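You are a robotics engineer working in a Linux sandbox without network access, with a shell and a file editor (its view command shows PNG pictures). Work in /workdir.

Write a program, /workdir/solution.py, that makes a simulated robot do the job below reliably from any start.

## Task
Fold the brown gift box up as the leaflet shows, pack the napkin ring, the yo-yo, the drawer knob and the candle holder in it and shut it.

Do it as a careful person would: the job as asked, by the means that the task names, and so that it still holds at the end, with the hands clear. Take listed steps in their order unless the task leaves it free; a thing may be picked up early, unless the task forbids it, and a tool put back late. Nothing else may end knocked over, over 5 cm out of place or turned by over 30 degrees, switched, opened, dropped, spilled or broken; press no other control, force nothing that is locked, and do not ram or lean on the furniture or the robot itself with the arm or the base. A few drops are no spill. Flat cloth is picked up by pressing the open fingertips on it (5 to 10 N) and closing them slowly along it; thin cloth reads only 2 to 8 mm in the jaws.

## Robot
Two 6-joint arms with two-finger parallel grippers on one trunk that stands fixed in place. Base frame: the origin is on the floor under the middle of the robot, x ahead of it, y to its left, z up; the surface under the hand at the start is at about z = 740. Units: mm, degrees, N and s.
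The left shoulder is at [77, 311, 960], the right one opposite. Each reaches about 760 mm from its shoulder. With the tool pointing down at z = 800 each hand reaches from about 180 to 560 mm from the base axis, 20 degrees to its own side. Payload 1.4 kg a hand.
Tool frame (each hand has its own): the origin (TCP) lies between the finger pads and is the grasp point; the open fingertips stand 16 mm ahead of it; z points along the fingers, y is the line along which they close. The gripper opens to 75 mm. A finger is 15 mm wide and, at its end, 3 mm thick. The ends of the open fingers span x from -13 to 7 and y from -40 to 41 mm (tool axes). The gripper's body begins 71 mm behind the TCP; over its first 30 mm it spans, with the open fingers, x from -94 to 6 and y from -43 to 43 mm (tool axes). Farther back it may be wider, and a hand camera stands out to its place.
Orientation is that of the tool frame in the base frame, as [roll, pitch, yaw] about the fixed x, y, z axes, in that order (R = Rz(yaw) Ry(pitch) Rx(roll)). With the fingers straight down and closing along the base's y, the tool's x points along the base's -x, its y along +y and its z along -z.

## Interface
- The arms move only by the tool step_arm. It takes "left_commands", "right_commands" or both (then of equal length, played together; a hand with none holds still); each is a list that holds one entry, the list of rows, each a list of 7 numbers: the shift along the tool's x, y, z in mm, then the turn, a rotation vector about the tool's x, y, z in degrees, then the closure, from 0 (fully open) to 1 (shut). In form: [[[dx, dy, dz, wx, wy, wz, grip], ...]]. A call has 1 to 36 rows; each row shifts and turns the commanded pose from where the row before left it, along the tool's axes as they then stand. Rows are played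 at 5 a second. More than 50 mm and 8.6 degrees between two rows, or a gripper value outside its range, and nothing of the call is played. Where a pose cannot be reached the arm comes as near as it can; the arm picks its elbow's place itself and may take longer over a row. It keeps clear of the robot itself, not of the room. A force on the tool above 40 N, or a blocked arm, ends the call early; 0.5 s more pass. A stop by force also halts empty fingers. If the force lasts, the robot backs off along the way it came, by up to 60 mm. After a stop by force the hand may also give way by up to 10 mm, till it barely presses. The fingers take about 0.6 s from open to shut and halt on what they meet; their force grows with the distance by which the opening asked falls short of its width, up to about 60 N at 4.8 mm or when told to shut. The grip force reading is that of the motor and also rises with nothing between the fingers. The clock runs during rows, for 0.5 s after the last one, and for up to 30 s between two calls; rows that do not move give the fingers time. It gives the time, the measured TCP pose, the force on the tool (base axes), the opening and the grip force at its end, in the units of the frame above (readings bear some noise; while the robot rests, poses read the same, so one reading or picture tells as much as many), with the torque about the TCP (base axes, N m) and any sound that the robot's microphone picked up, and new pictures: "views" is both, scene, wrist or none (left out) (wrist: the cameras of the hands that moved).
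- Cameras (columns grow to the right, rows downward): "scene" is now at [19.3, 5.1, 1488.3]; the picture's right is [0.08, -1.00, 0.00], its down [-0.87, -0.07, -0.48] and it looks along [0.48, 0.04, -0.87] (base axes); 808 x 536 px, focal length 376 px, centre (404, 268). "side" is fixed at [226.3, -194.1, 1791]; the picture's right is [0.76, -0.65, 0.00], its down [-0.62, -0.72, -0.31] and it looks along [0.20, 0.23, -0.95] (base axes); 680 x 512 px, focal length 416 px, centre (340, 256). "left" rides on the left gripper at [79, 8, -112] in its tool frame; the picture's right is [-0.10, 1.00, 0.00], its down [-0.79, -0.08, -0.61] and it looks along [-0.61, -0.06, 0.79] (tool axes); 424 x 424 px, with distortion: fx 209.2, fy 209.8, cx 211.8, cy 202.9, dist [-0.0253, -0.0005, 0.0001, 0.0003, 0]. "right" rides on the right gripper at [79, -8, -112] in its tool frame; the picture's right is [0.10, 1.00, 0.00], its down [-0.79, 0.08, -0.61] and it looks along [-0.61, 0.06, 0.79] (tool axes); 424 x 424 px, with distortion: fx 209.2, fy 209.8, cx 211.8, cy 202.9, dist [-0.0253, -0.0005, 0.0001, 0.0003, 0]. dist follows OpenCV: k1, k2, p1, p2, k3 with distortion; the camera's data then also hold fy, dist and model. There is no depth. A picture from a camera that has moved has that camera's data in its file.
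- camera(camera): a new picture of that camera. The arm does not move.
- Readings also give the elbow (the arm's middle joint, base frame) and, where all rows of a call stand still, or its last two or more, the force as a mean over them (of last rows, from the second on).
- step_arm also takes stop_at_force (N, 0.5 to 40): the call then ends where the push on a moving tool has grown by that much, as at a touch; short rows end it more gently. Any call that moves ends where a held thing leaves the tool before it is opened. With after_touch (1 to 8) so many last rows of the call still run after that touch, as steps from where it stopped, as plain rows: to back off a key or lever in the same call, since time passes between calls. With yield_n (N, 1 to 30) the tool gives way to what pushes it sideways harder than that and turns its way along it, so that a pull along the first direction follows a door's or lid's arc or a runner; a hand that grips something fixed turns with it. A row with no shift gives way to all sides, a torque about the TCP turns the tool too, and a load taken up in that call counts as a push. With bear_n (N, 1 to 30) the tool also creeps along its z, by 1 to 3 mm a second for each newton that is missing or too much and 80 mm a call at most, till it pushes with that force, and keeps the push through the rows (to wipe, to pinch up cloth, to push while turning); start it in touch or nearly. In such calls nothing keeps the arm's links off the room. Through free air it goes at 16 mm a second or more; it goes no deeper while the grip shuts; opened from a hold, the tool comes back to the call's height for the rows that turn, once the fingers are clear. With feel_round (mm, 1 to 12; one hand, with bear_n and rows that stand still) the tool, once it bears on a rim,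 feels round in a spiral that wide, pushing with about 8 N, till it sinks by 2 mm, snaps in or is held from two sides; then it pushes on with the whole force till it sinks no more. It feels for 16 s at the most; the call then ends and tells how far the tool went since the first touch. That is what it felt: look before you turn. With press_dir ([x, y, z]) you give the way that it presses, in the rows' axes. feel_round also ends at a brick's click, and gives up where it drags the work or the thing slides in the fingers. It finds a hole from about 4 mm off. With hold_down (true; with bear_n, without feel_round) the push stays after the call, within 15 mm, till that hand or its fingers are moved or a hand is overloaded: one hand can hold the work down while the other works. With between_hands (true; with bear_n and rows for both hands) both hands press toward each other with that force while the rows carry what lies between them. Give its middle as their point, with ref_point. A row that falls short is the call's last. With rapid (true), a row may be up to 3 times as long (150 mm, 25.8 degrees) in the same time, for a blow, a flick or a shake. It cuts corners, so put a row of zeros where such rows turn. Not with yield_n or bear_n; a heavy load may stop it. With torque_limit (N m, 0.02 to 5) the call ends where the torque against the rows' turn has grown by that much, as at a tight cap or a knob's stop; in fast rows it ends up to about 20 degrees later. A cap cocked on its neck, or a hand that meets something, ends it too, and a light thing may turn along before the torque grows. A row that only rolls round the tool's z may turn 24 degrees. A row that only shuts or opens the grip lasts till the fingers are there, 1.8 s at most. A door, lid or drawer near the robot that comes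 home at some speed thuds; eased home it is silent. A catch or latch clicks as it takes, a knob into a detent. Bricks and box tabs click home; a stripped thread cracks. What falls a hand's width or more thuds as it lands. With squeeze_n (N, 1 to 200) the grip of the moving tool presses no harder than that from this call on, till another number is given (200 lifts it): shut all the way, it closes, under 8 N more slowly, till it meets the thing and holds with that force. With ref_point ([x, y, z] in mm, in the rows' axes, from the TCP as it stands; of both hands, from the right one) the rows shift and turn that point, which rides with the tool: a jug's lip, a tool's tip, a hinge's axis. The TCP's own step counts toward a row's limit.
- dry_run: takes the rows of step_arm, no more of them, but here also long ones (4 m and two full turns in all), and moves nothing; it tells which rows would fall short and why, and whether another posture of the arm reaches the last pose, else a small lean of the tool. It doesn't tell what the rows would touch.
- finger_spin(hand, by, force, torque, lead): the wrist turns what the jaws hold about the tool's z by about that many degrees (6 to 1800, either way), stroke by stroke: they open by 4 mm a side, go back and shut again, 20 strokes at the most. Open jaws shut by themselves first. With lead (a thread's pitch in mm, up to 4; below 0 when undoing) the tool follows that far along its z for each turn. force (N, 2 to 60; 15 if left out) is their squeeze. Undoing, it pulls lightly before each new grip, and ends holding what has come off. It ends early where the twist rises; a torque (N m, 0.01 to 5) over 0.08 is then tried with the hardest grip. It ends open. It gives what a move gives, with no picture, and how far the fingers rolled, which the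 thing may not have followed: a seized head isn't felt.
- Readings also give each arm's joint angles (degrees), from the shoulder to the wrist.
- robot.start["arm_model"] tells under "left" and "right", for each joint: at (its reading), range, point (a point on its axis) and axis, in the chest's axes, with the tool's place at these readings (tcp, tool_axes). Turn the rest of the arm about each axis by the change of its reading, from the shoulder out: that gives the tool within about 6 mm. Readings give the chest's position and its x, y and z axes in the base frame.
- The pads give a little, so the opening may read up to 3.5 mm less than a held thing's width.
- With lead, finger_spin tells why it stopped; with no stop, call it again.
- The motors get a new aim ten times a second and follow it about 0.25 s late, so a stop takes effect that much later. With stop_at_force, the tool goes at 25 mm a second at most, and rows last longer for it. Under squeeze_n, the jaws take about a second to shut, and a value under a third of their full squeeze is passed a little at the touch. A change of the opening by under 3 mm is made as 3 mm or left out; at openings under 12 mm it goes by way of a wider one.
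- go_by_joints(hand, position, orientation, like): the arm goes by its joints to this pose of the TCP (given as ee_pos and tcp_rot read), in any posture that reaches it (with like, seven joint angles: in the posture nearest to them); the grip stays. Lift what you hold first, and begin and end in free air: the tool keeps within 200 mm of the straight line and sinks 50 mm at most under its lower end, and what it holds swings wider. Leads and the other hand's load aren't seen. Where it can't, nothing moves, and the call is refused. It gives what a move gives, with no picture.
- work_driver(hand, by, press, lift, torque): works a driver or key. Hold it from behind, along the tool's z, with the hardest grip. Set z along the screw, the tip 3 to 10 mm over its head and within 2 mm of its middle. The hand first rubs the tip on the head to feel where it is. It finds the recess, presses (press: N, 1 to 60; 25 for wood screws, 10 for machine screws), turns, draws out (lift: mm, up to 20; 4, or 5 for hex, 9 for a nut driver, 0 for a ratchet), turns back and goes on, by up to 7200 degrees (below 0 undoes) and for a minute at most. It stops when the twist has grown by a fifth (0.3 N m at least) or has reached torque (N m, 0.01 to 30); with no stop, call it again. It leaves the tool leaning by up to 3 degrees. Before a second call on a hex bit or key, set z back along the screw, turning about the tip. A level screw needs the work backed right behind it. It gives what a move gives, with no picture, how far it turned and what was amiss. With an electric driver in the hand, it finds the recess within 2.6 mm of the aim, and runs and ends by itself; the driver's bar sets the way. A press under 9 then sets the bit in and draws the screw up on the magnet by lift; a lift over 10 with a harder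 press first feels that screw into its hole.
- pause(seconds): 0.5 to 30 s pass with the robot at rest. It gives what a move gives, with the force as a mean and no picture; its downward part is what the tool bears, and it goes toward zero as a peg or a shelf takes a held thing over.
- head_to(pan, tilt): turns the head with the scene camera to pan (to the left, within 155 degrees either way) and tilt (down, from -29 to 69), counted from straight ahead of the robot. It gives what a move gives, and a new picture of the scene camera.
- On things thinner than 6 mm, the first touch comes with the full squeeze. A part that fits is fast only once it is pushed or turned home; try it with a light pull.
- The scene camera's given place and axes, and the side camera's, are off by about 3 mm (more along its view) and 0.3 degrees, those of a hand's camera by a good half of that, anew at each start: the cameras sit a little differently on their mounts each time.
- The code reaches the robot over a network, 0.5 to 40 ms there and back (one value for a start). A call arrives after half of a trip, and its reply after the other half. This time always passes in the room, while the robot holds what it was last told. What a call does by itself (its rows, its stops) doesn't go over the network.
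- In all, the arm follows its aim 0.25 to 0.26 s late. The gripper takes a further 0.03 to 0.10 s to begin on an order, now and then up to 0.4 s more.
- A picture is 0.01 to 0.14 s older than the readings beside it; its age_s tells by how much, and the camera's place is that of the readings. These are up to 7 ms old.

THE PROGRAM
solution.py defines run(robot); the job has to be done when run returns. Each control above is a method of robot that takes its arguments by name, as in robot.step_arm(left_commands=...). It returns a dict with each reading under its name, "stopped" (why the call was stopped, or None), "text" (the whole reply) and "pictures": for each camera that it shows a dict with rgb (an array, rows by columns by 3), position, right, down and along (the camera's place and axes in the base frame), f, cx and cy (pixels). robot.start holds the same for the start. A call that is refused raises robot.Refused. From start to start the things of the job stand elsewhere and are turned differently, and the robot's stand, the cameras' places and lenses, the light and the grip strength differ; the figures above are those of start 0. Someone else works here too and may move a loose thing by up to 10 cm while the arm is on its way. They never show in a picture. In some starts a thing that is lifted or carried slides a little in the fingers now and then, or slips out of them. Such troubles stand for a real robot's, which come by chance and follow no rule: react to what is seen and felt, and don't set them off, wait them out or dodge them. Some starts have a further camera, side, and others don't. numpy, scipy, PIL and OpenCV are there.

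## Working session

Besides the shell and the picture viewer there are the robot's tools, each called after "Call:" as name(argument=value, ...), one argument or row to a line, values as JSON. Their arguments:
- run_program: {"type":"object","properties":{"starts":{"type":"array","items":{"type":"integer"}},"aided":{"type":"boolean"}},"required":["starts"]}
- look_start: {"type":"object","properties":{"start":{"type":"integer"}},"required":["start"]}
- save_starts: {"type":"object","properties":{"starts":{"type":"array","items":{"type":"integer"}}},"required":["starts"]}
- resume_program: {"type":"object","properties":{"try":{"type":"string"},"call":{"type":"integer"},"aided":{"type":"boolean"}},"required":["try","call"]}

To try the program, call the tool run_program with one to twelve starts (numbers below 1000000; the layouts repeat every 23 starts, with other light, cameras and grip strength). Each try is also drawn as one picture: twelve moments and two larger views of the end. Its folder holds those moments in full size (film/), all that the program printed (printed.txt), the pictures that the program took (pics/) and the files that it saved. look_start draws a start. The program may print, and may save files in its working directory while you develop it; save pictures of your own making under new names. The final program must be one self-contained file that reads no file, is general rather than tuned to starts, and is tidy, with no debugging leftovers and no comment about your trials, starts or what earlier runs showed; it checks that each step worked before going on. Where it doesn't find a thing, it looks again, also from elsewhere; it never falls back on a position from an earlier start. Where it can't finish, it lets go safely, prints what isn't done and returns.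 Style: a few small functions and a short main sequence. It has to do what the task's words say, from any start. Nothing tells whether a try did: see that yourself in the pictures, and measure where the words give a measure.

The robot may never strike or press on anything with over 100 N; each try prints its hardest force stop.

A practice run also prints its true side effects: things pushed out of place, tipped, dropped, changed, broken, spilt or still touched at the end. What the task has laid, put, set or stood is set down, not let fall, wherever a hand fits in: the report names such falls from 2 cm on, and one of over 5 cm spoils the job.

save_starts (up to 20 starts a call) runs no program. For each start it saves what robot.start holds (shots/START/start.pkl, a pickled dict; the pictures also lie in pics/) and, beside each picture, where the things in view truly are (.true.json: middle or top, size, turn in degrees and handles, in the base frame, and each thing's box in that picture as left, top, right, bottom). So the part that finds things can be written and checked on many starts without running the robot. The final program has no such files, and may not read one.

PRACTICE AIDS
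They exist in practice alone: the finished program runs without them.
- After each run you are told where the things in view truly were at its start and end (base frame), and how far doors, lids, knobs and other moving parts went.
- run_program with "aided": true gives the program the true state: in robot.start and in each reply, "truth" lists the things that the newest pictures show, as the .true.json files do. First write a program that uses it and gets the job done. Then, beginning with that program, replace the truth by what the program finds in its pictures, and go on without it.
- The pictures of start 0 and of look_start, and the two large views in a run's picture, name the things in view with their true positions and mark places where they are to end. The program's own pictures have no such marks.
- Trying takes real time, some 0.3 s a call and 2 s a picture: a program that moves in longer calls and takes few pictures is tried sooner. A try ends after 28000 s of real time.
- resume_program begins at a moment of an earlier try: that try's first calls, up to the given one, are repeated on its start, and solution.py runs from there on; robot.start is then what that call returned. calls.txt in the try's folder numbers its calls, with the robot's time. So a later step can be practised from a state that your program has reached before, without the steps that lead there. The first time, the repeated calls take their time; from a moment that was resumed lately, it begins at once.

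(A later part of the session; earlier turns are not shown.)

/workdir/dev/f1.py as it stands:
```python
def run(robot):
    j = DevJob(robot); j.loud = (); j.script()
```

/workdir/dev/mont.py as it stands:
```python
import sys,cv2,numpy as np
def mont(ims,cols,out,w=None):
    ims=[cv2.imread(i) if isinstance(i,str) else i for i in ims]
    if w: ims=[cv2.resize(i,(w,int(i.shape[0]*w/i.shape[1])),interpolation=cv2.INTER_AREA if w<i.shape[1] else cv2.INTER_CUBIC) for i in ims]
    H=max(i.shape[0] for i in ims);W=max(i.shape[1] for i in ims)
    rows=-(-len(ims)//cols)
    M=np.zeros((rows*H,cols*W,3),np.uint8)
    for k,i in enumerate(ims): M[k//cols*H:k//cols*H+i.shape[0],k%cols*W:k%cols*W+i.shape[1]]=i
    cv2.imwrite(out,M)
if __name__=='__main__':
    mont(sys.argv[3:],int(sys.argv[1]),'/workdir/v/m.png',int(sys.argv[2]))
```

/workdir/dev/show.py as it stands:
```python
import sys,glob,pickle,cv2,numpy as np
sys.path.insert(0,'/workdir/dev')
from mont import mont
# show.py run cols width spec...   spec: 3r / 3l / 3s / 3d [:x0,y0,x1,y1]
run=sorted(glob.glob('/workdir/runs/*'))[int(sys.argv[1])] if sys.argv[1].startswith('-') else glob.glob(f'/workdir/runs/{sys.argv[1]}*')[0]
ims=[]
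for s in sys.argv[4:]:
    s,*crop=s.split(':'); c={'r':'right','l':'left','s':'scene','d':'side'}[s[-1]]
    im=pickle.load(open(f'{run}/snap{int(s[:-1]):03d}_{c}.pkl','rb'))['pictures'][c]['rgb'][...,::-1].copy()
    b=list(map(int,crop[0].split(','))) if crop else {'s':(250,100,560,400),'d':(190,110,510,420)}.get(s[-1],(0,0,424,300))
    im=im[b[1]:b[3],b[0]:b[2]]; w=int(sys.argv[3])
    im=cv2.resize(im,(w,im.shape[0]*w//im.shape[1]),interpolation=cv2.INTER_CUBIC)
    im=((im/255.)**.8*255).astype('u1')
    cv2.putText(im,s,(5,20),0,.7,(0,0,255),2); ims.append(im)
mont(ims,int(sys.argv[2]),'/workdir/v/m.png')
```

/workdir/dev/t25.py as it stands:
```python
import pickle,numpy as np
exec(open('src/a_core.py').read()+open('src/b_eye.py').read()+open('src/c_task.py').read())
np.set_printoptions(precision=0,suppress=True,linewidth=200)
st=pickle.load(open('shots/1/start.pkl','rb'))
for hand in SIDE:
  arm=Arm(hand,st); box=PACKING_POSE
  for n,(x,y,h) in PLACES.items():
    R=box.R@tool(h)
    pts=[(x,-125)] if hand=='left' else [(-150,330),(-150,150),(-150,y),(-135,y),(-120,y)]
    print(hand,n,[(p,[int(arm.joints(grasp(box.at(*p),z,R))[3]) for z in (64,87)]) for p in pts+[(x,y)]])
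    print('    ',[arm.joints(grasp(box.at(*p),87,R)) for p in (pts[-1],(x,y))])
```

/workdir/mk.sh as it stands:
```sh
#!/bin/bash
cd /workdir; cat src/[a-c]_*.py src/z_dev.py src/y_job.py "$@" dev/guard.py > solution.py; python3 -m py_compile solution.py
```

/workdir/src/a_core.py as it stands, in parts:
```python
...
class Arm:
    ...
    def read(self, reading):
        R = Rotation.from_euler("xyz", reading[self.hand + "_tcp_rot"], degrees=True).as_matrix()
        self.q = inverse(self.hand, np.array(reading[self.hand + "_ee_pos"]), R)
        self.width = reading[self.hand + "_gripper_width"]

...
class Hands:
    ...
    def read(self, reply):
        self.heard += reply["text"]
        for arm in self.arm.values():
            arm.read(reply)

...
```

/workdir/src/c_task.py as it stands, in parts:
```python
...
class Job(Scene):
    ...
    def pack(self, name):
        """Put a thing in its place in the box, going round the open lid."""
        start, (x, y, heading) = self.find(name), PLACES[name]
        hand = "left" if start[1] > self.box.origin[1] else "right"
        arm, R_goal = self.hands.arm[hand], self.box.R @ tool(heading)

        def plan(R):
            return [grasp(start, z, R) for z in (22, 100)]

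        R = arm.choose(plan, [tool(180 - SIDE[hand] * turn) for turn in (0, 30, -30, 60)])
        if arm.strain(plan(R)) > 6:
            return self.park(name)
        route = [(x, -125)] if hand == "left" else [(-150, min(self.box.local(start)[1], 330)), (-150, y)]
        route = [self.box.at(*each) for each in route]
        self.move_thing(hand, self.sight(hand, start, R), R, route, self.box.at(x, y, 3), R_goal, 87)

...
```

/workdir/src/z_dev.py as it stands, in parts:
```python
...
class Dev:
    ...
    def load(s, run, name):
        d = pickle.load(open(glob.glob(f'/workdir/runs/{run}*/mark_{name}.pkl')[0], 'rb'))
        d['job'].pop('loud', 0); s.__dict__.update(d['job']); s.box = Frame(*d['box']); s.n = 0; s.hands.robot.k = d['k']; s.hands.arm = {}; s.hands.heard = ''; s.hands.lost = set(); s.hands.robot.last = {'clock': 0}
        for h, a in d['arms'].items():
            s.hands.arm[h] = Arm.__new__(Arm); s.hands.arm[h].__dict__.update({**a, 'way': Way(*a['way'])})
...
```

```bash
cd /workdir; sed -i 's/\[(-150,330),(-150,150),(-150,y),(-135,y),(-120,y)\]/[(-150,330),(-150,150),(-140,70),(-135,60),(-135,80)]/' dev/t25.py; python3 dev/t25.py | grep ^right; cat runs/11[01]*/free.txt | wc -l
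```

```text
right napkin ring [((-150, 330), [56, 60]), ((-150, 150), [58, 62]), ((-140, 70), [62, 66]), ((-135, 60), [61, 65]), ((-135, 80), [59, 64]), ((11, -17), [47, 51])]
right yo-yo [((-150, 330), [56, 60]), ((-150, 150), [64, 68]), ((-140, 70), [73, 79]), ((-135, 60), [74, 79]), ((-135, 80), [69, 74]), ((46, 26), [46, 50])]
right drawer knob [((-150, 330), [55, 59]), ((-150, 150), [57, 61]), ((-140, 70), [60, 64]), ((-135, 60), [60, 64]), ((-135, 80), [58, 62]), ((-44, -21), [53, 57])]
right candle holder [((-150, 330), [56, 60]), ((-150, 150), [58, 62]), ((-140, 70), [61, 65]), ((-135, 60), [61, 65]), ((-135, 80), [59, 63]), ((-24, 26), [46, 51])]
2485
```

```bash
cd /workdir; sed -i 's/\[(-150, min(self.box.local(start)\[1\], 330)), (-150, y)\]/[(-150, min(self.box.local(start)[1], 330)), (-140, 80)]/' src/c_task.py; grep -n "(-140, 80)" src/c_task.py; cat > dev/t26.py <<'E'
import glob,numpy as np
exec(open('src/a_core.py').read())
np.set_printoptions(precision=2,suppress=True,linewidth=200)
for f in sorted(glob.glob('runs/11[01]*/free.txt')):
    d=np.loadtxt(f)
    for h in (1,0):
        e=d[d[:,0]==h]; q,aim,se,goal=e[:,2:8],e[:,8:14],e[:,14:20],e[:,20:26]
        out=[]
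        for j in range(6):
            m=abs(se[:,j])>.99; t=(aim-q)[m,j]; s=se[m,j]
            if m.sum()<5 or len(set(np.sign(s)))<2: out.append('   -   '); continue
            a,b=np.median(t[s>0]),np.median(t[s<0]); out.append('%4.2f%+5.2f(%4.2f)'%((a-b)/2,(a+b)/2,np.std(np.r_[t[s>0]-a,t[s<0]-b])))
        print(f[5:-9],'rl'[h],*out)
E
python3 dev/t26.py
```

```text
418:        route = [(x, -125)] if hand == "left" else [(-150, min(self.box.local(start)[1], 330)), (-140, 80)]
110_start18 l 0.22+0.03(0.26) 1.21+0.03(0.39) 0.77-0.25(0.64) 0.69-0.14(0.45) 0.70-0.12(0.39) 0.49-0.04(0.25)
110_start18 r 0.23+0.09(0.23) 1.10-0.11(0.37) 0.78-0.31(0.43) 0.77+0.16(0.35) 0.70-0.00(0.31) 0.45-0.02(0.26)
110_start20 l 0.15-0.13(0.22) 1.20-0.06(0.31) 0.79-0.06(0.36) 0.59-0.16(0.34) 0.66-0.08(0.34) 0.57+0.03(0.18)
110_start20 r 0.23+0.05(0.23) 1.14-0.17(0.34) 0.75-0.45(0.35) 0.65+0.26(0.36) 0.68-0.04(0.37) 0.57-0.06(0.20)
110_start21 l 0.18-0.17(0.20)    -    1.21-0.21(0.76) 0.84+0.31(0.49) 0.74-0.15(0.17) 0.54+0.01(0.17)
110_start21 r 0.28+0.04(0.13) 0.93-0.16(0.14) 0.91+0.06(0.17) 0.74-0.05(0.24) 0.67-0.12(0.15) 0.64+0.02(0.17)
110_start22 l 0.26-0.08(0.23) 1.26-0.20(0.32) 0.82-0.31(0.44) 0.56+0.15(0.33) 0.63-0.04(0.32) 0.47-0.04(0.21)
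110_start22 r 0.39-0.06(0.25) 1.17-0.05(0.35) 0.79-0.26(0.42) 0.60+0.09(0.34) 0.58-0.05(0.29) 0.64-0.04(0.29)
111_start0 l 0.28-0.09(0.22) 1.30-0.32(0.40) 0.89-0.38(0.47) 0.58+0.34(0.41) 0.68-0.08(0.34) 0.56+0.06(0.21)
111_start0 r 0.18-0.17(0.25) 1.17-0.18(0.37) 0.76-0.28(0.42) 0.58+0.17(0.37) 0.66-0.13(0.37) 0.55-0.07(0.27)
111_start1 l 0.35+0.06(0.14) 1.17-0.10(0.27) 0.74-0.10(0.37) 0.57-0.09(0.36) 0.63-0.05(0.28) 0.58+0.14(0.22)
111_start1 r 0.30-0.15(0.23) 1.26-0.42(0.55) 0.88+0.08(0.55) 0.70-0.09(0.41) 0.76-0.06(0.40) 0.53-0.16(0.28)
111_start13 l 0.27-0.14(0.19) 1.23-0.38(0.40) 0.87-0.08(0.44) 0.74-0.04(0.38) 0.61-0.02(0.27) 0.63+0.06(0.19)
111_start13 r 0.35-0.07(0.20) 1.12-0.08(0.31) 0.79-0.04(0.33) 0.68-0.18(0.31) 0.60-0.07(0.27) 0.51+0.03(0.23)
111_start14 l 0.17-0.13(0.23) 1.31-0.07(0.31) 0.76-0.33(0.42) 0.70+0.02(0.31) 0.60-0.11(0.37) 0.49-0.12(0.25)
111_start14 r 0.27-0.11(0.22) 1.05+0.12(0.29) 0.75-0.45(0.38) 0.55+0.00(0.32) 0.66-0.08(0.30) 0.60-0.07(0.22)
111_start21 l 0.18+0.16(0.25) 1.27-0.05(0.30) 0.92-0.50(0.42) 0.73+0.39(0.41) 0.72-0.04(0.43) 0.47+0.16(0.20)
111_start21 r 0.36+0.07(0.17) 1.09-0.29(0.31) 0.86+0.08(0.36) 0.71-0.09(0.31) 0.64-0.13(0.36) 0.55-0.11(0.22)
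111_start9 l 0.29+0.04(0.20) 1.31-0.31(0.30) 0.82-0.42(0.40) 0.73+0.21(0.33) 0.63-0.08(0.36) 0.47+0.00(0.23)
111_start9 r 0.29-0.14(0.21) 1.21-0.14(0.26) 0.76-0.00(0.36) 0.63-0.15(0.32) 0.58-0.09(0.29) 0.65-0.22(0.23)
```

```bash
cd /workdir; for s in 1 14 9 0; do grep -A12 -m1 -B1 "fold_wing left" runs/111_start$s/log.txt | cut -c1-150 | grep -v "^[0-9]*s c.*carry" | head -9; echo; done
```

```text
   #40 [311. -56. 274.] (-0.6 0.2 0.1) [CH NR Y DK]
724s c373 fold_wing left
   crank 27-1:3 29+0:4 31+1:5 37+1:5 47+1:5 54+1:5 58-2:6 59-2:6 63-2:7 75-0:7 115+17:3 131-18:2 144+0:2 151+5:2 177-3:1 185-2:1 185-1:1
   #41 [310. -58. 274.] (-0.2 0.7 -0.4) LW=37 [CH NR Y DK]
780s c405 fold_wing left
   #42 [310. -58. 274.] (-0.2 0.9 -0.5) LW=90 [CH NR Y DK]
839s c441 fold_wing right
   hover error r [-1. -1. -5.]
   #43 [304. -54. 275.] (-0.9 0.3 -0.5) RW=99/98 [CH NR Y DK]

   #40 [311. -60. 274.] (1.1 -1.2 0.8) [NR CH Y DK]
731s c376 fold_wing left
   hover error r [-3. -4. -3.]
   #41 [308. -62. 274.] (1.6 -1.6 0.1) LW=90 [NR CH Y DK]
791s c412 fold_wing right
   crank 27-3:3 27-3:4 29-2:5 31-2:6 35-1:6 42-1:6 52-2:6 96+13:2 111+6:2 130-9:1 158-4:1 170+2:1 185+1:1 185+0:1 185+0:1
   #42 [306. -60. 274.] (2.0 -1.7 -0.0) RW=27/31 [NR CH Y DK]
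845s c442 fold_wing right
   #43 [305. -60. 274.] (0.9 -1.3 -0.2) RW=101/99 [NR CH Y DK]

   #39 [311. -59. 274.] (2.6 0.6 0.3) [CH NR Y DK]
729s c369 fold_wing left
   hover error l [-2. -4. -7.]
   crank 27-3:3 27-2:4 27-2:5 29-2:6 34-1:6 44-1:6 51-2:6 57-2:7 66-2:7 82-1:6 106+3:4 112-7:5 119-6:5 130-5:5 139-4:5 151-2:4 162-1:4 176-0:3 183+0:4
   #40 [309. -60. 274.] (3.1 -0.3 0.5) LW=90 [CH NR Y DK]
787s c404 fold_wing right
   hover error l [-1. -2. -5.]
   #41 [307. -59. 274.] (3.4 -0.0 0.4) RW=101/98 [CH NR Y DK]
   #42 [338.  -7. 181.] (1.6 0.1 1.1) [CH NR Y DK]

   #40 [309. -58. 274.] (-0.3 -2.0 -0.2) [CH DK NR Y]
708s c362 fold_wing left
   hover error l [-0.  0. -5.]
   hover error r [-3. -3. -4.]
   crank 27-4:3 27-3:4 27-2:5 29-2:6 33-2:6 42-2:6 51-2:6 56-3:7 64-3:7 79-2:6 104+5:4 127+7:3 147-1:2 165-1:1 180-1:1 183-0:1 183+0:1
   #41 [307. -60. 274.] (-0.6 -2.0 0.2) LW=91 [CH DK NR Y]
763s c394 fold_wing right
   hover error l [ 1. -2. -6.]
   #42 [305. -59. 274.] (-0.1 -1.5 0.1) RW=100/98 [CH DK NR Y]
```

```bash
cd /workdir; ./mk.sh dev/f1.py
```

```text
(no output)
```

Call:
run_program(
  starts=[2,3,4,5,6,7],
  aided=true,
)

```text
start 2: the program ran to its end; ended at 1131 s after 611 calls; force stops 0; side effects: none; picture: runs/112_start2/film.png
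truly, at the start (base frame, mm): brown gift box middle [397.0, -61.0, 741.0], turned -101.0 degrees; napkin ring middle [423.0, 174.0, 754.0], turned -96.0 degrees; brown gift box inside top [399.0, -61.0, 743.0], turned -101.0 degrees; yo-yo middle [515.0, 100.0, 754.0], turned -94.0 degrees; drawer knob middle [543.0, -315.0, 753.0], turned -135.0 degrees; candle holder middle [448.0, -270.0, 753.0], turned 28.0 degrees; brown gift box left front ear middle [334.0, 67.0, 741.0], turned to -0.0 degrees (shut 90.0, open 0.0)
truly, at the end (base frame, mm): brown gift box middle [340.0, -5.0, 741.0], turned 180.0 degrees; napkin ring middle [326.0, 15.0, 757.0], turned -151.0 degrees; brown gift box inside top [340.0, -7.0, 743.0], turned 180.0 degrees; yo-yo middle [299.0, -24.0, 757.0], turned -31.0 degrees; drawer knob middle [381.0, 11.0, 756.0], turned 143.0 degrees; candle holder middle [361.0, -35.0, 756.0], turned -27.0 degrees; brown gift box wall top middle [340.0, 53.0, 787.0], turned to 89.5 degrees (shut 90.0, open 0.0); brown gift box front wall middle [341.0, 57.0, 764.0], turned to 89.3 degrees (shut 90.0, open 0.0); brown gift box back wall middle [340.0, -68.0, 764.0], turned to 87.1 degrees (shut 90.0, open 0.0); brown gift box right front ear middle [277.0, 53.0, 764.0], turned to 89.6 degrees (shut 90.0, open 0.0); brown gift box right back ear middle [274.0, -63.0, 764.0], turned to 89.3 degrees (shut 90.0, open 0.0); brown gift box inner wall middle [340.0, 50.0, 764.0], turned to 89.6 degrees (shut 90.0, open 0.0); brown gift box lid flap middle [340.0, 45.0, 772.0], turned to 88.0 degrees (shut 90.0, open 0.0); brown gift box left front ear middle [404.0, 53.0, 764.0], turned to 89.6 degrees (shut 90.0, open 0.0); brown gift box left back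 ear middle [407.0, -64.0, 764.0], turned to 89.3 degrees (shut 90.0, open 0.0); brown gift box lid middle [340.0, -12.0, 788.0], turned to 91.2 degrees (shut 90.0, open 0.0)
truly, parts that move: brown gift box left front ear turns from 90 (shut) to 0 (open) degrees: -0 at the start, -14.1 to 160.4 on the way, 89.6 at the end; brown gift box left side turns from 90 (shut) to 0 (open) degrees: 0 at the start, -0.1 to 141.3 on the way, 89.2 at the end; brown gift box right side turns from 90 (shut) to 0 (open) degrees: 0 at the start, -0.1 to 140.8 on the way, 89.2 at the end; brown gift box right front ear turns from 90 (shut) to 0 (open) degrees: -0 at the start, -12.9 to 160.5 on the way, 89.6 at the end; brown gift box right back ear turns from 90 (shut) to 0 (open) degrees: 0 at the start, -12.9 to 169 on the way, 89.3 at the end; brown gift box right lid wing turns from 90 (shut) to 0 (open) degrees: 0 at the start, 0 to 172 on the way, 96.7 at the end; brown gift box front wall turns from 90 (shut) to 0 (open) degrees: -0 at the start, -0 to 90.6 on the way, 89.3 at the end; brown gift box wall top turns from 90 (shut) to 0 (open) degrees: -0 at the start, -0 to 96.4 on the way, 89.5 at the end

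start 3: the program ran to its end; ended at 1237 s after 660 calls; force stops 0; side effects: none; picture: runs/112_start3/film.png
truly, at the start (base frame, mm): brown gift box middle [391.0, -45.0, 741.0], turned -92.0 degrees; napkin ring middle [543.0, 216.0, 754.0], turned -150.0 degrees; brown gift box inside top [393.0, -45.0, 743.0], turned -92.0 degrees; yo-yo middle [321.0, 174.0, 754.0], turned -76.0 degrees; drawer knob middle [587.0, -268.0, 753.0], turned -73.0 degrees; candle holder middle [376.0, -261.0, 753.0], turned 103.0 degrees; brown gift box left front ear middle [308.0, 71.0, 741.0], turned to -0.0 degrees (shut 90.0, open 0.0); brown gift box right front ear middle [301.0, -157.0, 741.0], turned to -0.0 degrees (shut 90.0, open 0.0); brown gift box inner wall middle [256.0, -42.0, 741.0], turned to -0.0 degrees (shut 90.0, open 0.0); brown gift box left side middle [394.0, 69.0, 741.0], turned to 0.0 degrees (shut 90.0, open 0.0); brown gift box wall top middle [281.0, -42.0, 741.0], turned to -0.0 degrees (shut 90.0, open 0.0); brown gift box right side middle [388.0, -159.0, 741.0], turned to 0.0 degrees (shut 90.0, open 0.0); brown gift box front wall middle [307.0, -43.0, 741.0], turned to -0.0 degrees (shut 90.0, open 0.0); brown gift box right back ear middle [472.0, -161.0, 741.0], turned to 0.0 degrees (shut 90.0, open 0.0); brown gift box left back ear middle [478.0, 66.0, 741.0], turned to 0.0 degrees (shut 90.0, open 0.0); brown gift box back wall middle [476.0, -48.0, 741.0], turned to -0.0 degrees (shut 90.0, open 0.0)
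truly, at the end (base frame, mm): brown gift box middle [342.0, 0.0, 741.0], turned -179.0 degrees; napkin ring middle [332.0, 14.0, 757.0], turned 165.0 degrees; brown gift box inside top [343.0, -2.0, 743.0], turned -179.0 degrees; yo-yo middle [294.0, -29.0, 757.0], turned -30.0 degrees; drawer knob middle [386.0, 19.0, 759.0], turned 145.0 degrees; candle holder middle [365.0, -28.0, 756.0], turned 46.0 degrees; brown gift box wall top middle [341.0, 58.0, 786.0], turned to 91.2 degrees (shut 90.0, open 0.0); brown gift box front wall middle [341.0, 61.0, 764.0], turned to 89.3 degrees (shut 90.0, open 0.0); brown gift box right front ear middle [279.0, 57.0, 764.0], turned to 89.6 degrees (shut 90.0, open 0.0); brown gift box lid flap middle [342.0, 50.0, 775.0], turned to 89.2 degrees (shut 90.0, open 0.0); brown gift box back wall middle [344.0, -63.0, 764.0], turned to 86.9 degrees (shut 90.0, open 0.0); brown gift box inner wall middle [341.0, 54.0, 764.0], turned to 87.9 degrees (shut 90.0, open 0.0); brown gift box right back ear middle [278.0, -60.0, 764.0], turned to 89.4 degrees (shut 90.0, open 0.0); brown gift box left front ear middle [405.0, 59.0, 764.0], turned to 89.6 degrees (shut 90.0, open 0.0); box leaflet middle [703.0, 301.0, 873.0], turned -86.0 degrees; brown gift box left back ear middle [410.0, -58.0, 764.0], turned to 89.3 degrees (shut 90.0, open 0.0)
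truly, parts that move: brown gift box left front ear turns from 90 (shut) to 0 (open) degrees: -0 at the start, -20.2 to 162.3 on the way, 89.6 at the end; brown gift box right front ear turns from 90 (shut) to 0 (open) degrees: -0 at the start, -11.5 to 159.7 on the way, 89.6 at the end; brown gift box inner wall turns from 90 (shut) to 0 (open) degrees: -0 at the start, -0.7 to 109 on the way, 87.9 at the end; brown gift box left side turns from 90 (shut) to 0 (open) degrees: 0 at the start, 0 to 143.6 on the way, 89.4 at the end; brown gift box wall top turns from 90 (shut) to 0 (open) degrees: -0 at the start, -1 to 97.9 on the way, 91.2 at the end; brown gift box right side turns from 90 (shut) to 0 (open) degrees: 0 at the start, -0.1 to 140.1 on the way, 90.1 at the end; brown gift box front wall turns from 90 (shut) to 0 (open) degrees: -0 at the start, -0 to 90.5 on the way, 89.3 at the end; brown gift box right back ear turns from 90 (shut) to 0 (open) degrees: 0 at the start, -11.5 to 167.3 on the way, 89.4 at the end
Trouble: an arm was stopped

start 4: the program ran to its end; ended at 1148 s after 616 calls; force stops 0; side effects: none; picture: runs/112_start4/film.png
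truly, at the start (base frame, mm): brown gift box middle [392.0, -94.0, 741.0], turned -83.0 degrees; napkin ring middle [282.0, 159.0, 754.0], turned 81.0 degrees; brown gift box inside top [394.0, -94.0, 743.0], turned -83.0 degrees; yo-yo middle [441.0, 161.0, 754.0], turned 50.0 degrees; drawer knob middle [285.0, -317.0, 753.0], turned 143.0 degrees; candle holder middle [534.0, -308.0, 753.0], turned -82.0 degrees; brown gift box right front ear middle [320.0, -218.0, 741.0], turned to -0.0 degrees (shut 90.0, open 0.0); brown gift box right side middle [407.0, -207.0, 741.0], turned to 0.0 degrees (shut 90.0, open 0.0); brown gift box right back ear middle [489.0, -196.0, 741.0], turned to 0.0 degrees (shut 90.0, open 0.0); brown gift box front wall middle [308.0, -104.0, 741.0], turned to -0.0 degrees (shut 90.0, open 0.0); brown gift box wall top middle [283.0, -108.0, 741.0], turned to -0.0 degrees (shut 90.0, open 0.0); brown gift box inner wall middle [258.0, -111.0, 741.0], turned to 0.0 degrees (shut 90.0, open 0.0); brown gift box left front ear middle [292.0, 8.0, 741.0], turned to -0.0 degrees (shut 90.0, open 0.0); brown gift box back wall middle [476.0, -83.0, 741.0], turned to -0.0 degrees (shut 90.0, open 0.0); brown gift box left side middle [378.0, 19.0, 741.0], turned to 0.0 degrees (shut 90.0, open 0.0); brown gift box right lid wing middle [570.0, -176.0, 741.0], turned to 0.0 degrees (shut 90.0, open 0.0)
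truly, at the end (base frame, mm): brown gift box middle [344.0, 2.0, 741.0], turned 179.0 degrees; napkin ring middle [329.0, 21.0, 757.0], turned 27.0 degrees; brown gift box inside top [344.0, 1.0, 743.0], turned 179.0 degrees; yo-yo middle [294.0, -19.0, 757.0], turned 95.0 degrees; drawer knob middle [388.0, 14.0, 756.0], turned 82.0 degrees; brown gift box wall top middle [346.0, 61.0, 787.0], turned to 89.7 degrees (shut 90.0, open 0.0); brown gift box right front ear middle [282.0, 62.0, 764.0], turned to 89.6 degrees (shut 90.0, open 0.0); brown gift box front wall middle [346.0, 64.0, 764.0], turned to 89.3 degrees (shut 90.0, open 0.0); box leaflet middle [679.0, 343.0, 873.0], turned -76.0 degrees; brown gift box lid flap middle [345.0, 53.0, 774.0], turned to 88.9 degrees (shut 90.0, open 0.0); brown gift box inner wall middle [345.0, 57.0, 764.0], turned to 89.4 degrees (shut 90.0, open 0.0); brown gift box back wall middle [342.0, -60.0, 764.0], turned to 86.9 degrees (shut 90.0, open 0.0); brown gift box left front ear middle [409.0, 59.0, 764.0], turned to 89.6 degrees (shut 90.0, open 0.0); brown gift box right back ear middle [276.0, -54.0, 764.0], turned to 89.3 degrees (shut 90.0, open 0.0); brown gift box left back ear middle [409.0, -58.0, 764.0], turned to 89.3 degrees (shut 90.0, open 0.0); brown gift box lid middle [344.0, -5.0, 790.0], turned to 90.0 degrees (shut 90.0, open 0.0)
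truly, parts that move: brown gift box right front ear turns from 90 (shut) to 0 (open) degrees: -0 at the start, -7.5 to 161.1 on the way, 89.6 at the end; brown gift box right side turns from 90 (shut) to 0 (open) degrees: 0 at the start, -0.1 to 138.2 on the way, 89.2 at the end; brown gift box right back ear turns from 90 (shut) to 0 (open) degrees: 0 at the start, -7.5 to 165.8 on the way, 89.3 at the end; brown gift box front wall turns from 90 (shut) to 0 (open) degrees: -0 at the start, -0 to 90.5 on the way, 89.3 at the end; brown gift box wall top turns from 90 (shut) to 0 (open) degrees: -0 at the start, -0 to 97.2 on the way, 89.7 at the end; brown gift box inner wall turns from 90 (shut) to 0 (open) degrees: 0 at the start, 0 to 108.8 on the way, 89.4 at the end; brown gift box left front ear turns from 90 (shut) to 0 (open) degrees: -0 at the start, -19.9 to 162.6 on the way, 89.6 at the end; brown gift box back wall turns from 90 (shut) to 0 (open) degrees: -0 at the start, -0.2 to 90.6 on the way, 86.9 at the end
Trouble: an arm was stopped

start 5: the program ran to its end; ended at 1454 s after 788 calls; force stops 0; side effects: none; picture: runs/112_start5/film.png
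truly, at the start (base frame, mm): brown gift box middle [337.0, 38.0, 741.0], turned -73.0 degrees; napkin ring middle [250.0, 224.0, 754.0], turned 79.0 degrees; brown gift box inside top [338.0, 39.0, 743.0], turned -73.0 degrees; yo-yo middle [374.0, 356.0, 754.0], turned -119.0 degrees; drawer knob middle [444.0, -117.0, 753.0], turned -161.0 degrees; candle holder middle [281.0, -197.0, 753.0], turned -131.0 degrees; brown gift box left side middle [303.0, 147.0, 741.0], turned to 0.0 degrees (shut 90.0, open 0.0); brown gift box left back ear middle [383.0, 172.0, 741.0], turned to 0.0 degrees (shut 90.0, open 0.0); brown gift box right front ear middle [288.0, -96.0, 741.0], turned to -0.0 degrees (shut 90.0, open 0.0); brown gift box front wall middle [256.0, 13.0, 741.0], turned to -0.0 degrees (shut 90.0, open 0.0); brown gift box wall top middle [232.0, 5.0, 741.0], turned to -0.0 degrees (shut 90.0, open 0.0); brown gift box inner wall middle [207.0, -2.0, 741.0], turned to 0.0 degrees (shut 90.0, open 0.0); brown gift box right side middle [371.0, -71.0, 741.0], turned to 0.0 degrees (shut 90.0, open 0.0); brown gift box left front ear middle [220.0, 121.0, 741.0], turned to -0.0 degrees (shut 90.0, open 0.0); brown gift box left lid wing middle [465.0, 186.0, 741.0], turned to 0.0 degrees (shut 90.0, open 0.0); brown gift box back wall middle [417.0, 63.0, 741.0], turned to -0.0 degrees (shut 90.0, open 0.0)
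truly, at the end (base frame, mm): brown gift box middle [351.0, 5.0, 741.0], turned 176.0 degrees; napkin ring middle [353.0, 35.0, 757.0], turned 18.0 degrees; brown gift box inside top [351.0, 3.0, 743.0], turned 176.0 degrees; yo-yo middle [307.0, 27.0, 757.0], turned -97.0 degrees; drawer knob middle [396.0, 32.0, 756.0], turned -89.0 degrees; candle holder middle [370.0, -19.0, 756.0], turned 179.0 degrees; brown gift box lid flap middle [344.0, -100.0, 889.0], turned to 44.4 degrees (shut 90.0, open 0.0); brown gift box lid middle [343.0, -104.0, 819.0], turned to 54.7 degrees (shut 90.0, open 0.0); brown gift box right lid wing middle [261.0, -83.0, 823.0], turned to 103.4 degrees (shut 90.0, open 0.0); brown gift box left lid wing middle [429.0, -94.0, 823.0], turned to 98.2 degrees (shut 90.0, open 0.0); brown gift box wall top middle [355.0, 63.0, 787.0], turned to 90.6 degrees (shut 90.0, open 0.0); brown gift box right front ear middle [292.0, 67.0, 764.0], turned to 89.6 degrees (shut 90.0, open 0.0); brown gift box front wall middle [355.0, 67.0, 764.0], turned to 89.3 degrees (shut 90.0, open 0.0); brown gift box back wall middle [345.0, -77.0, 752.0], turned to 27.8 degrees (shut 90.0, open 0.0); brown gift box inner wall middle [355.0, 59.0, 764.0], turned to 88.5 degrees (shut 90.0, open 0.0); brown gift box left front ear middle [418.0, 59.0, 764.0], turned to 89.6 degrees (shut 90.0, open 0.0)
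truly, parts that move: brown gift box left side turns from 90 (shut) to 0 (open) degrees: 0 at the start, -0.1 to 140.4 on the way, 89.2 at the end; brown gift box left back ear turns from 90 (shut) to 0 (open) degrees: 0 at the start, -11.9 to 166.1 on the way, 103.3 at the end; brown gift box right front ear turns from 90 (shut) to 0 (open) degrees: -0 at the start, -11.3 to 162.3 on the way, 89.6 at the end; brown gift box front wall turns from 90 (shut) to 0 (open) degrees: -0 at the start, -0 to 90.5 on the way, 89.3 at the end; brown gift box wall top turns from 90 (shut) to 0 (open) degrees: -0 at the start, -0 to 98 on the way, 90.6 at the end; brown gift box inner wall turns from 90 (shut) to 0 (open) degrees: 0 at the start, 0 to 108.7 on the way, 88.5 at the end; brown gift box right side turns from 90 (shut) to 0 (open) degrees: 0 at the start, -0.1 to 140 on the way, 89.2 at the end; brown gift box left front ear turns from 90 (shut) to 0 (open) degrees: -0 at the start, -11.9 to 159.1 on the way, 89.6 at the end
Trouble: an arm was stopped
Trouble: the jaws missed a thing

start 6: the program ran to its end; ended at 1137 s after 618 calls; force stops 0; side effects: none; picture: runs/112_start6/film.png
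truly, at the start (base frame, mm): brown gift box middle [452.0, -10.0, 741.0], turned -70.0 degrees; napkin ring middle [436.0, 200.0, 754.0], turned -112.0 degrees; brown gift box inside top [454.0, -10.0, 743.0], turned -70.0 degrees; yo-yo middle [306.0, 176.0, 754.0], turned -39.0 degrees; drawer knob middle [434.0, -240.0, 753.0], turned 69.0 degrees; candle holder middle [449.0, -374.0, 753.0], turned -159.0 degrees; brown gift box left front ear middle [332.0, 67.0, 741.0], turned to -0.0 degrees (shut 90.0, open 0.0); brown gift box inner wall middle [325.0, -57.0, 741.0], turned to 0.0 degrees (shut 90.0, open 0.0); brown gift box wall top middle [349.0, -48.0, 741.0], turned to -0.0 degrees (shut 90.0, open 0.0); brown gift box left side middle [413.0, 97.0, 741.0], turned to 0.0 degrees (shut 90.0, open 0.0); brown gift box right front ear middle [410.0, -147.0, 741.0], turned to -0.0 degrees (shut 90.0, open 0.0); brown gift box front wall middle [373.0, -39.0, 741.0], turned to -0.0 degrees (shut 90.0, open 0.0); brown gift box left back ear middle [492.0, 125.0, 741.0], turned to 0.0 degrees (shut 90.0, open 0.0); brown gift box right side middle [491.0, -118.0, 741.0], turned to 0.0 degrees (shut 90.0, open 0.0); brown gift box back wall middle [531.0, 19.0, 741.0], turned to -0.0 degrees (shut 90.0, open 0.0); brown gift box left lid wing middle [573.0, 144.0, 741.0], turned to 0.0 degrees (shut 90.0, open 0.0)
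truly, at the end (base frame, mm): brown gift box middle [344.0, -2.0, 741.0], turned -180.0 degrees; brown gift box inside top [344.0, -4.0, 743.0], turned -180.0 degrees; yo-yo middle [299.0, -26.0, 757.0], turned 9.0 degrees; drawer knob middle [386.0, 12.0, 756.0], turned 9.0 degrees; candle holder middle [367.0, -35.0, 756.0], turned 143.0 degrees; brown gift box wall top middle [344.0, 57.0, 787.0], turned to 85.9 degrees (shut 90.0, open 0.0); brown gift box back wall middle [344.0, -65.0, 764.0], turned to 86.7 degrees (shut 90.0, open 0.0); brown gift box right back ear middle [278.0, -61.0, 764.0], turned to 89.3 degrees (shut 90.0, open 0.0); brown gift box front wall middle [344.0, 60.0, 764.0], turned to 89.3 degrees (shut 90.0, open 0.0); brown gift box right front ear middle [280.0, 56.0, 765.0], turned to 89.6 degrees (shut 90.0, open 0.0); brown gift box lid flap middle [344.0, 48.0, 779.0], turned to 90.4 degrees (shut 90.0, open 0.0); brown gift box inner wall middle [344.0, 53.0, 765.0], turned to 93.1 degrees (shut 90.0, open 0.0); brown gift box left back ear middle [411.0, -60.0, 764.0], turned to 89.3 degrees (shut 90.0, open 0.0); brown gift box left front ear middle [407.0, 57.0, 764.0], turned to 89.6 degrees (shut 90.0, open 0.0); brown gift box lid middle [344.0, -10.0, 792.0], turned to 87.7 degrees (shut 90.0, open 0.0); brown gift box right lid wing middle [259.0, -6.0, 776.0], turned to 97.2 degrees (shut 90.0, open 0.0)
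truly, parts that move: brown gift box left front ear turns from 90 (shut) to 0 (open) degrees: -0 at the start, -19.8 to 163 on the way, 89.6 at the end; brown gift box inner wall turns from 90 (shut) to 0 (open) degrees: 0 at the start, -0.8 to 109.3 on the way, 93.1 at the end; brown gift box wall top turns from 90 (shut) to 0 (open) degrees: -0 at the start, -1 to 85.9 on the way, 85.9 at the end; brown gift box left side turns from 90 (shut) to 0 (open) degrees: 0 at the start, -0.1 to 143.3 on the way, 89.2 at the end; brown gift box right front ear turns from 90 (shut) to 0 (open) degrees: -0 at the start, -7.6 to 161.4 on the way, 89.6 at the end; brown gift box front wall turns from 90 (shut) to 0 (open) degrees: -0 at the start, -0 to 90.6 on the way, 89.3 at the end; brown gift box left back ear turns from 90 (shut) to 0 (open) degrees: 0 at the start, -19.7 to 166 on the way, 89.3 at the end; brown gift box right side turns from 90 (shut) to 0 (open) degrees: 0 at the start, -0.1 to 138.3 on the way, 89 at the end

start 7: the program ran to its end; ended at 1252 s after 676 calls; force stops 0; side effects: none; picture: runs/112_start7/film.png
truly, at the start (base frame, mm): brown gift box middle [462.0, -139.0, 741.0], turned -79.0 degrees; napkin ring middle [344.0, 166.0, 754.0], turned 171.0 degrees; brown gift box inside top [463.0, -139.0, 743.0], turned -79.0 degrees; yo-yo middle [488.0, 110.0, 754.0], turned -29.0 degrees; drawer knob middle [591.0, -323.0, 753.0], turned 5.0 degrees; candle holder middle [499.0, -349.0, 753.0], turned -103.0 degrees; brown gift box inner wall middle [329.0, -166.0, 741.0], turned to 0.0 degrees (shut 90.0, open 0.0); brown gift box right front ear middle [399.0, -268.0, 741.0], turned to -0.0 degrees (shut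 90.0, open 0.0); brown gift box left front ear middle [354.0, -45.0, 741.0], turned to -0.0 degrees (shut 90.0, open 0.0); brown gift box wall top middle [354.0, -161.0, 741.0], turned to -0.0 degrees (shut 90.0, open 0.0); brown gift box front wall middle [379.0, -156.0, 741.0], turned to -0.0 degrees (shut 90.0, open 0.0); brown gift box left side middle [439.0, -28.0, 741.0], turned to 0.0 degrees (shut 90.0, open 0.0); brown gift box right side middle [484.0, -251.0, 741.0], turned to 0.0 degrees (shut 90.0, open 0.0); brown gift box left back ear middle [521.0, -11.0, 741.0], turned to 0.0 degrees (shut 90.0, open 0.0); brown gift box right back ear middle [566.0, -235.0, 741.0], turned to 0.0 degrees (shut 90.0, open 0.0); brown gift box back wall middle [544.0, -123.0, 741.0], turned to -0.0 degrees (shut 90.0, open 0.0)
truly, at the end (base frame, mm): brown gift box middle [350.0, 1.0, 741.0], turned -180.0 degrees; napkin ring middle [338.0, 17.0, 757.0], turned 118.0 degrees; yo-yo middle [302.0, -26.0, 757.0], turned 18.0 degrees; drawer knob middle [396.0, 20.0, 756.0], turned -75.0 degrees; candle holder middle [375.0, -29.0, 756.0], turned -157.0 degrees; brown gift box wall top middle [349.0, 60.0, 787.0], turned to 89.6 degrees (shut 90.0, open 0.0); brown gift box front wall middle [349.0, 63.0, 764.0], turned to 89.3 degrees (shut 90.0, open 0.0); brown gift box back wall middle [350.0, -61.0, 764.0], turned to 86.8 degrees (shut 90.0, open 0.0); brown gift box right front ear middle [286.0, 60.0, 764.0], turned to 89.6 degrees (shut 90.0, open 0.0); brown gift box right back ear middle [283.0, -57.0, 764.0], turned to 89.3 degrees (shut 90.0, open 0.0); brown gift box lid flap middle [349.0, 51.0, 777.0], turned to 89.7 degrees (shut 90.0, open 0.0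); brown gift box inner wall middle [349.0, 56.0, 764.0], turned to 89.5 degrees (shut 90.0, open 0.0); brown gift box left front ear middle [413.0, 60.0, 764.0], turned to 89.6 degrees (shut 90.0, open 0.0); brown gift box left back ear middle [416.0, -57.0, 764.0], turned to 89.3 degrees (shut 90.0, open 0.0); brown gift box lid middle [350.0, -6.0, 791.0], turned to 88.8 degrees (shut 90.0, open 0.0); brown gift box right lid wing middle [265.0, -3.0, 775.0], turned to 96.9 degrees (shut 90.0, open 0.0)
truly, parts that move: brown gift box inner wall turns from 90 (shut) to 0 (open) degrees: 0 at the start, 0 to 107.9 on the way, 89.5 at the end; brown gift box right front ear turns from 90 (shut) to 0 (open) degrees: -0 at the start, -13 to 163 on the way, 89.6 at the end; brown gift box left front ear turns from 90 (shut) to 0 (open) degrees: -0 at the start, -22 to 162.8 on the way, 89.6 at the end; brown gift box wall top turns from 90 (shut) to 0 (open) degrees: -0 at the start, -0 to 97.4 on the way, 89.6 at the end; brown gift box front wall turns from 90 (shut) to 0 (open) degrees: -0 at the start, -0 to 90.6 on the way, 89.3 at the end; brown gift box left side turns from 90 (shut) to 0 (open) degrees: 0 at the start, -0.1 to 144.4 on the way, 89.2 at the end; brown gift box right side turns from 90 (shut) to 0 (open) degrees: 0 at the start, -0.1 to 140.7 on the way, 89.2 at the end; brown gift box left back ear turns from 90 (shut) to 0 (open) degrees: 0 at the start, -22 to 164.1 on the way, 89.3 at the end
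```

```bash
cd /workdir; ./sm.py 112 | sed 's/| c[0-9]* \(park\|slide\|carry\)[^|T]*//g' | cut -c1-3600
```

```text
112_start2 #0 (0.4 5.3 0.4)(0.4 5.3 0.4) | c151 cr_side L #30 LS=17 | c167 cr_side R #31 RS=17/11 | c183 side L #32 LS=83 | c217 side R #33 RS=82/80 | c249 ears L #34 LS=71 LBE=85 LFE=91/86 | c269 ears R #35 RS=70/68 RBE=89/90 RFE=90/86 | c289 cr_end 1 #36 BW=18/19 | c312 cr_end -1 #38 FW=23/23 | c324 roll_front TEXT ['steer', 'steer'] ['stopped in row 2 (left hand): the held thing left the tool; the commanded pose is now the measured one'] click #39 FW=88/89 | c377 wing L #41 LW=92 | c413 wing R #42 RW=101/98 | c461 lid_flap #44 F=57/53 | c490 pack ring w42 in [15 -20] | c509 pack yo-yo w49 in [39 19] | c530 pack knob w34 in [-42 -15] | c549 pack candle w33 in [-15 30] | c570 shut #53 BW=90/87 LID=95/91 F=60/88 

112_start3 #0 (-4.1 -0.4 0.1)(-4.1 -0.4 0.1) TEXT ['move_thing', 'park'] ['stopped in row 4 (right hand): the held thing left the tool; the commanded pose is now the measured one'] 51 r move_thing<park [216 210 73] e [-0 2 9] F [-0 -6 -0] w10.8 STOP TROUBLE an arm was stopped #12 DK tilt 71 | c161 cr_side L #32 LS=12 DK tilt 71 | c176 cr_side R #33 RS=15/10 DK tilt 71 | c192 side L #34 LS=83 DK tilt 71 | c225 side R crank 20+6:3 28+7:3 36+7:3 42+7:4 56+3:3 66-1:3 73-1:3 79-1:3 84-0:4 90-1:4 98+0:4 107+1:4 114+0:5 122-2:5 130-2:5 139-1:5 143-1:5 146-1:6 146-1:7 #35 RS=79/80 DK tilt 71 | c258 ears L #36 LS=72 LBE=86 LFE=91 DK tilt 71 | c278 ears R #37 RS=70/69 RBE=90/91 RFE=86/83 DK tilt 71 | c297 cr_end 1 #38 BW=18/19 DK tilt 71 | c320 cr_end -1 #40 FW=22/22 DK tilt 71 | c332 roll_front click #41 FW=61/89 DK tilt 71 | c375 roll_front #42 FW=89/89 DK tilt 71 | c427 wing L crank 27-5:3 28-3:4 28-2:5 30-2:6 40-2:6 46-2:6 52-2:6 57-2:7 66-3:7 81-2:6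 101+1:5 120+7:4 135+7:3 147-1:3 158-1:2 168-1:2 177-0:2 184-0:2 184-0:3 #44 LW=90 DK tilt 71 | c461 wing R #45 RW=101/99 DK tilt 71 | c509 lid_flap crank 27-3:3 27-1:4 28-1:5 31-2:6 37-2:6 43-2:6 49-3:7 51-3:7 55-3:8 59-3:8 65-2:9 90+3:7 94+11:7 94+2:7 #47 F=48/45 DK tilt 71 | c538 pack ring w43 #49 DK tilt 71 in [11 -13] | c559 pack yo-yo w49 #51 DK tilt 71 in [46 29] | c580 pack knob w30 #53 DK tilt 71 in [-41 -15] | c600 pack candle w33 #55 DK tilt 71 in [-17 30] | c619 shut #56 BW=88/87 LID=101 F=50/89 DK tilt 71 

112_start4 #0 (0.5 2.3 0.4) TEXT ['hover', 'hover'] ['stopped in row 4 (left hand): the held thing left the tool; the commanded pose is now the measured one'] 120 l hover<hover [-369 85 50] e [-0 -2 -2] F [-0 -0 1] w29.2 STOP TROUBLE an arm was stopped | c153 cr_side L #30 LS=17 | c169 cr_side R #31 RS=16/11 | c185 side L #32 LS=84 | c221 side R #33 RS=80/79 | c253 ears L #34 LS=74 LBE=85 LFE=91 | c273 ears R #35 RS=67/65 RBE=87/88 RFE=88/85 | c293 cr_end 1 #36 BW=19/19 | c316 cr_end -1 #38 FW=22/22 | c328 roll_front click #39 FW=88/89 | c382 wing L #41 LW=91 | c417 wing R #42 RW=100/97 | c464 lid_flap #44 F=60/55 | c493 pack ring w42 in [16 -18] | c514 pack yo-yo w50 in [47 24] | c535 pack knob w34 in [-44 -12] | c556 pack candle w32 in [-17 30] | c577 shut #53 BW=89/87 LID=94 F=61/89 

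112_start5 #0 (-6.0 2.9 0.3)(-6.0 2.9 0.3) TEXT ['move_thing', 'park'] ['stopped in row 3 (right hand): the held thing left the tool; the commanded pose is now the measured one'] 85 r move_thing<park [180 59 67] e [-1 2 3] F [0 -0 -1] w12.9 STOP TROUBLE an arm was stopped #14 DK tilt 71 | c143 cr_side L #30 LS=13 DK tilt 71 | c159 cr_side R #31 RS=15/13 DK tilt 71 | c175 side L #32 LS=81 DK tilt 71 | c207 side R #33 RS=80/80 DK tilt 71 | c239 ears L #34 LS=72 LBE=84 LFE=87/83 DK tilt 71 | c259 ears R #35 RS=68/67 RBE=88/90 RFE=88/86 DK tilt 71 | c279 cr_end 1 #36 BW=19/19 DK tilt 71 | c302 cr_end -1 #38 FW=22/23 DK tilt 71 | c314 roll_front TEXT ['steer', 'steer'] ['stopped in row 6 (left hand): the held thing left the tool; the commanded pose is now the measured one'] TEXT ['steer', 'steer'] ['stopped in row 4 (left hand): the held thing left the tool; the commanded pose is now the measured one', 'stopped in row 6 (left hand): the held thing left the tool; the commanded pose is now the measured one'] click #39 FW=89/89 DK tilt 71 | c370 wing L #41 LW=91 DK tilt 71 | c406 wing R #42 RW=100/99 DK tilt 71 | c454 lid_flap #44 F=59/56 DK tilt 71 | c483 pack ring w42 #46 DK tilt 71 in [14 -19] | c503 pack yo-yo w49 #48 DK tilt 71 in [45 21] | c524 pack knob w35 #50 DK tilt 180 in [-45 45] | c545 repack knob [-45 45] hover error l [-11 13 -1] hover error l [-2 4 13] hover error l [-5 9 27] TROUBLE the jaws missed a thing #51 DK tilt 180 in [-46 45] | c556 repack knob [-46 45] w23 #52 DK tilt 180 in [-40 -22] | c575 pack candle w32 #54 DK tilt 180 in [-19 29] | c596 shut #55 BW=25/27 LID=51/48 F=65/44 DK tilt 180 | c644 shut #56 BW=25/28 LID=58/55 F=65/44 DK tilt 180 | c691 shut #57 BW=25/28 LID=58/55 F=66/44 DK tilt 180 | c738 shut #58 BW=25/28 LID=58/55 F=66/44 DK tilt 180 FAILED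 the lid would not stay shut ['script'] 

112_start6 #0 (-6.7 -1.4 0.2)(-6.7 -1.4 0.2) | c150 cr_side L #30 LS=12 | c166 cr_side R #31 RS=13/11 | c182 side L #32 LS=83 | c216 side R #33 RS=79/78 | c247 ears L #34 LS=72 LBE=87 LFE=90/88 | c267 ears R #35 RS=66/64 RBE=90/91 RFE=86/84 | c287 cr_end 1 #36 BW=18/19 | c310 cr_end -1 #38 FW=22/23 | c322 roll_front click #39 FW=89/89 | c373 wing L #41 LW=90 | c410 wing R #42 RW=100/99 | c458 lid_flap #44 F=60/57 | c487 pack ring w43 in [13 -19] | c508 pack yo-yo w49 in [43 25] | c529 pack knob w34 in [-43 -11] | c550 pack candle w33 in [-17 33] | c570 shut #53 BW=88/87 LID=94/88 F=62/90 

112_start7 #0 (-9.0 -3.4 0.4)(-9.0 -3.4 0.4) | c150 cr_side L #30 LS=17 | c166 cr_side R #31 RS=11/12 | c182 side L #32 LS=84 | c216 side R crank 20+7:3 28+8:3 33+7:4 40+6:4 54+2:3 65-1:3 74-2:3 81-1:3 89-1:3 98-0:3 108+1:3 115+2:3 124+1:3 134+1:3 141+1:4 144+1:4 145+1:5 146+1:6 #33 RS=82/81 | c248 ears L #34 LS=74 LBE=87 LFE=90/87 | c268 ears R #35 RS=71/68 RBE=90/88 RFE=90/87 | c288 cr_end 1 #36 (4.6 0.6 -0.3)BW=16/19 | c311 cr_end -1 #38 FW=22/23 | c322 roll_front TEXT ['steer', 'steer'] ['stopped in row 1 (left hand): the held thing left the tool; the commanded pose is now the measured one'] TEXT ['steer', 'steer'] ['stopped in row 4 (left hand): the held thing left the tool; the commanded pose is now the measured one', 'stopped in row 1 (left hand): the held thing left the tool; the commanded pose is now the measured one'] click #39 FW=89/89 | c378 wing L #41 (6.6 0.1 -0.6)LW=91 | c414 wing R crank 27-3:3 27-3:4 28-2:5 29-2:6 32-1:6 41-2:6 55+2:6 99+11:2 111+1:2 120-4:2 132-4:1 141-0:1 148+1:2 159-1:1 174-2:1 185-1:1 185-1:1 185+0:1 #42 (5.9 -0.5 -0.8)RW=16/27 | c447 wing R crank 27-5:3 34-1:3 36-1:4 43-1:4 48-1:5 50-2:5 53-2:6 60-1:6 78+2:5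 115+10:2 122-4:2 146-9:1 156-0:1 164+0:1 176-1:1 185-1:1 185-1:1 #43 (6.6 0.0 -0.3)RW=31/40 | c479 wing R #44 (6.1 0.3 -0.4)RW=101/99 | c526 lid_flap crank 27-4:3 27-3:4 28-2:5 30-3:6 34-2:6 41-3:6 48-1:7 56-1:7 61-2:7 70-2:7 94+4:6 94+10:6 94+2:6 #46 (4.7 0.1 0.3)F=52/45 | c554 pack ring w42 #48 (4.7 0.1 0.2) in [14 -15] | c574 pack yo-yo w49 #50 (4.7 0.1 0.2) in [47 27] | c595 pack knob w34 #52 (4.6 0.2 0.3) in [-45 -16] | c616 pack candle w33 #54 (4.5 0.2 0.3) in [-18 31] | c637 shut #55 (3.9 -2.0 -0.1)BW=90/87 LID=98/89 F=55/90 
```

```bash
cd /workdir; python3 dev/show.py 112_start5 3 420 50s:330,190,540,350 51s:330,190,540,350 52s:330,190,540,350 54s:330,190,540,350 55s:330,190,540,350 56s:330,190,540,350; python3 - <<'E'
import pickle
for k in (48,50,51,52,54,55,56):
    t=pickle.load(open(f'/workdir/runs/112_start5/snap{k:03d}_scene.pkl','rb'))['truth']; t=t['things'] if isinstance(t,dict) else t
    print(k,[(''.join(w[0] for w in x['name'].replace('brown gift box ','').split()),round(x['now']) if 'now' in x else x['centre']) for x in t if 'leaf' not in x['name'] and 'front' not in x['name'] and 'top' not in x['name']])
E
tail -32 runs/112_start5/log.txt | head -22 | cut -c1-200
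```

```text
992s c524 pack drawer knob
   picked r [ 344. -445.] true [ 350. -445.] tilt 0 w35
   #50 [337.  -7. 181.] (1.1 0.1 -0.5) DK tilt 180 [CH]
   in [-45.  45.]
1028s c545 repack drawer knob [-45.  45.]
   hover error l [-11.  13.  -1.]
   hover error l [-2.  4. 13.]
   hover error l [-5.  9. 27.]
   TROUBLE the jaws missed a thing
   #51 [324.  -8. 180.] (1.3 -0.1 -0.2) DK tilt 180 [CH]
   in [-46.  45.]
1053s c556 repack drawer knob [-46.  45.]
   hover error l [-0.  1. -6.]
   hover error l [ 3. -2.  8.]
   picked l [370. -53.] true [377. -56.] tilt 0 w23
   #52 [325.  -9. 179.] (1.1 -0.2 -0.1) DK tilt 180 [CH]
   in [-40. -22.]
1086s c575 pack candle holder
   picked r [ 422. -446.] true [ 426. -445.] tilt 0 w32
   #54 [325.  -9. 179.] (1.1 -0.2 -0.0) DK tilt 180 []
   in [-19.  29.]
MARK pack_things call 596Traceback (most recent call last):
  File "<stdin>", line 4, in <module>
KeyError: 'centre'
```

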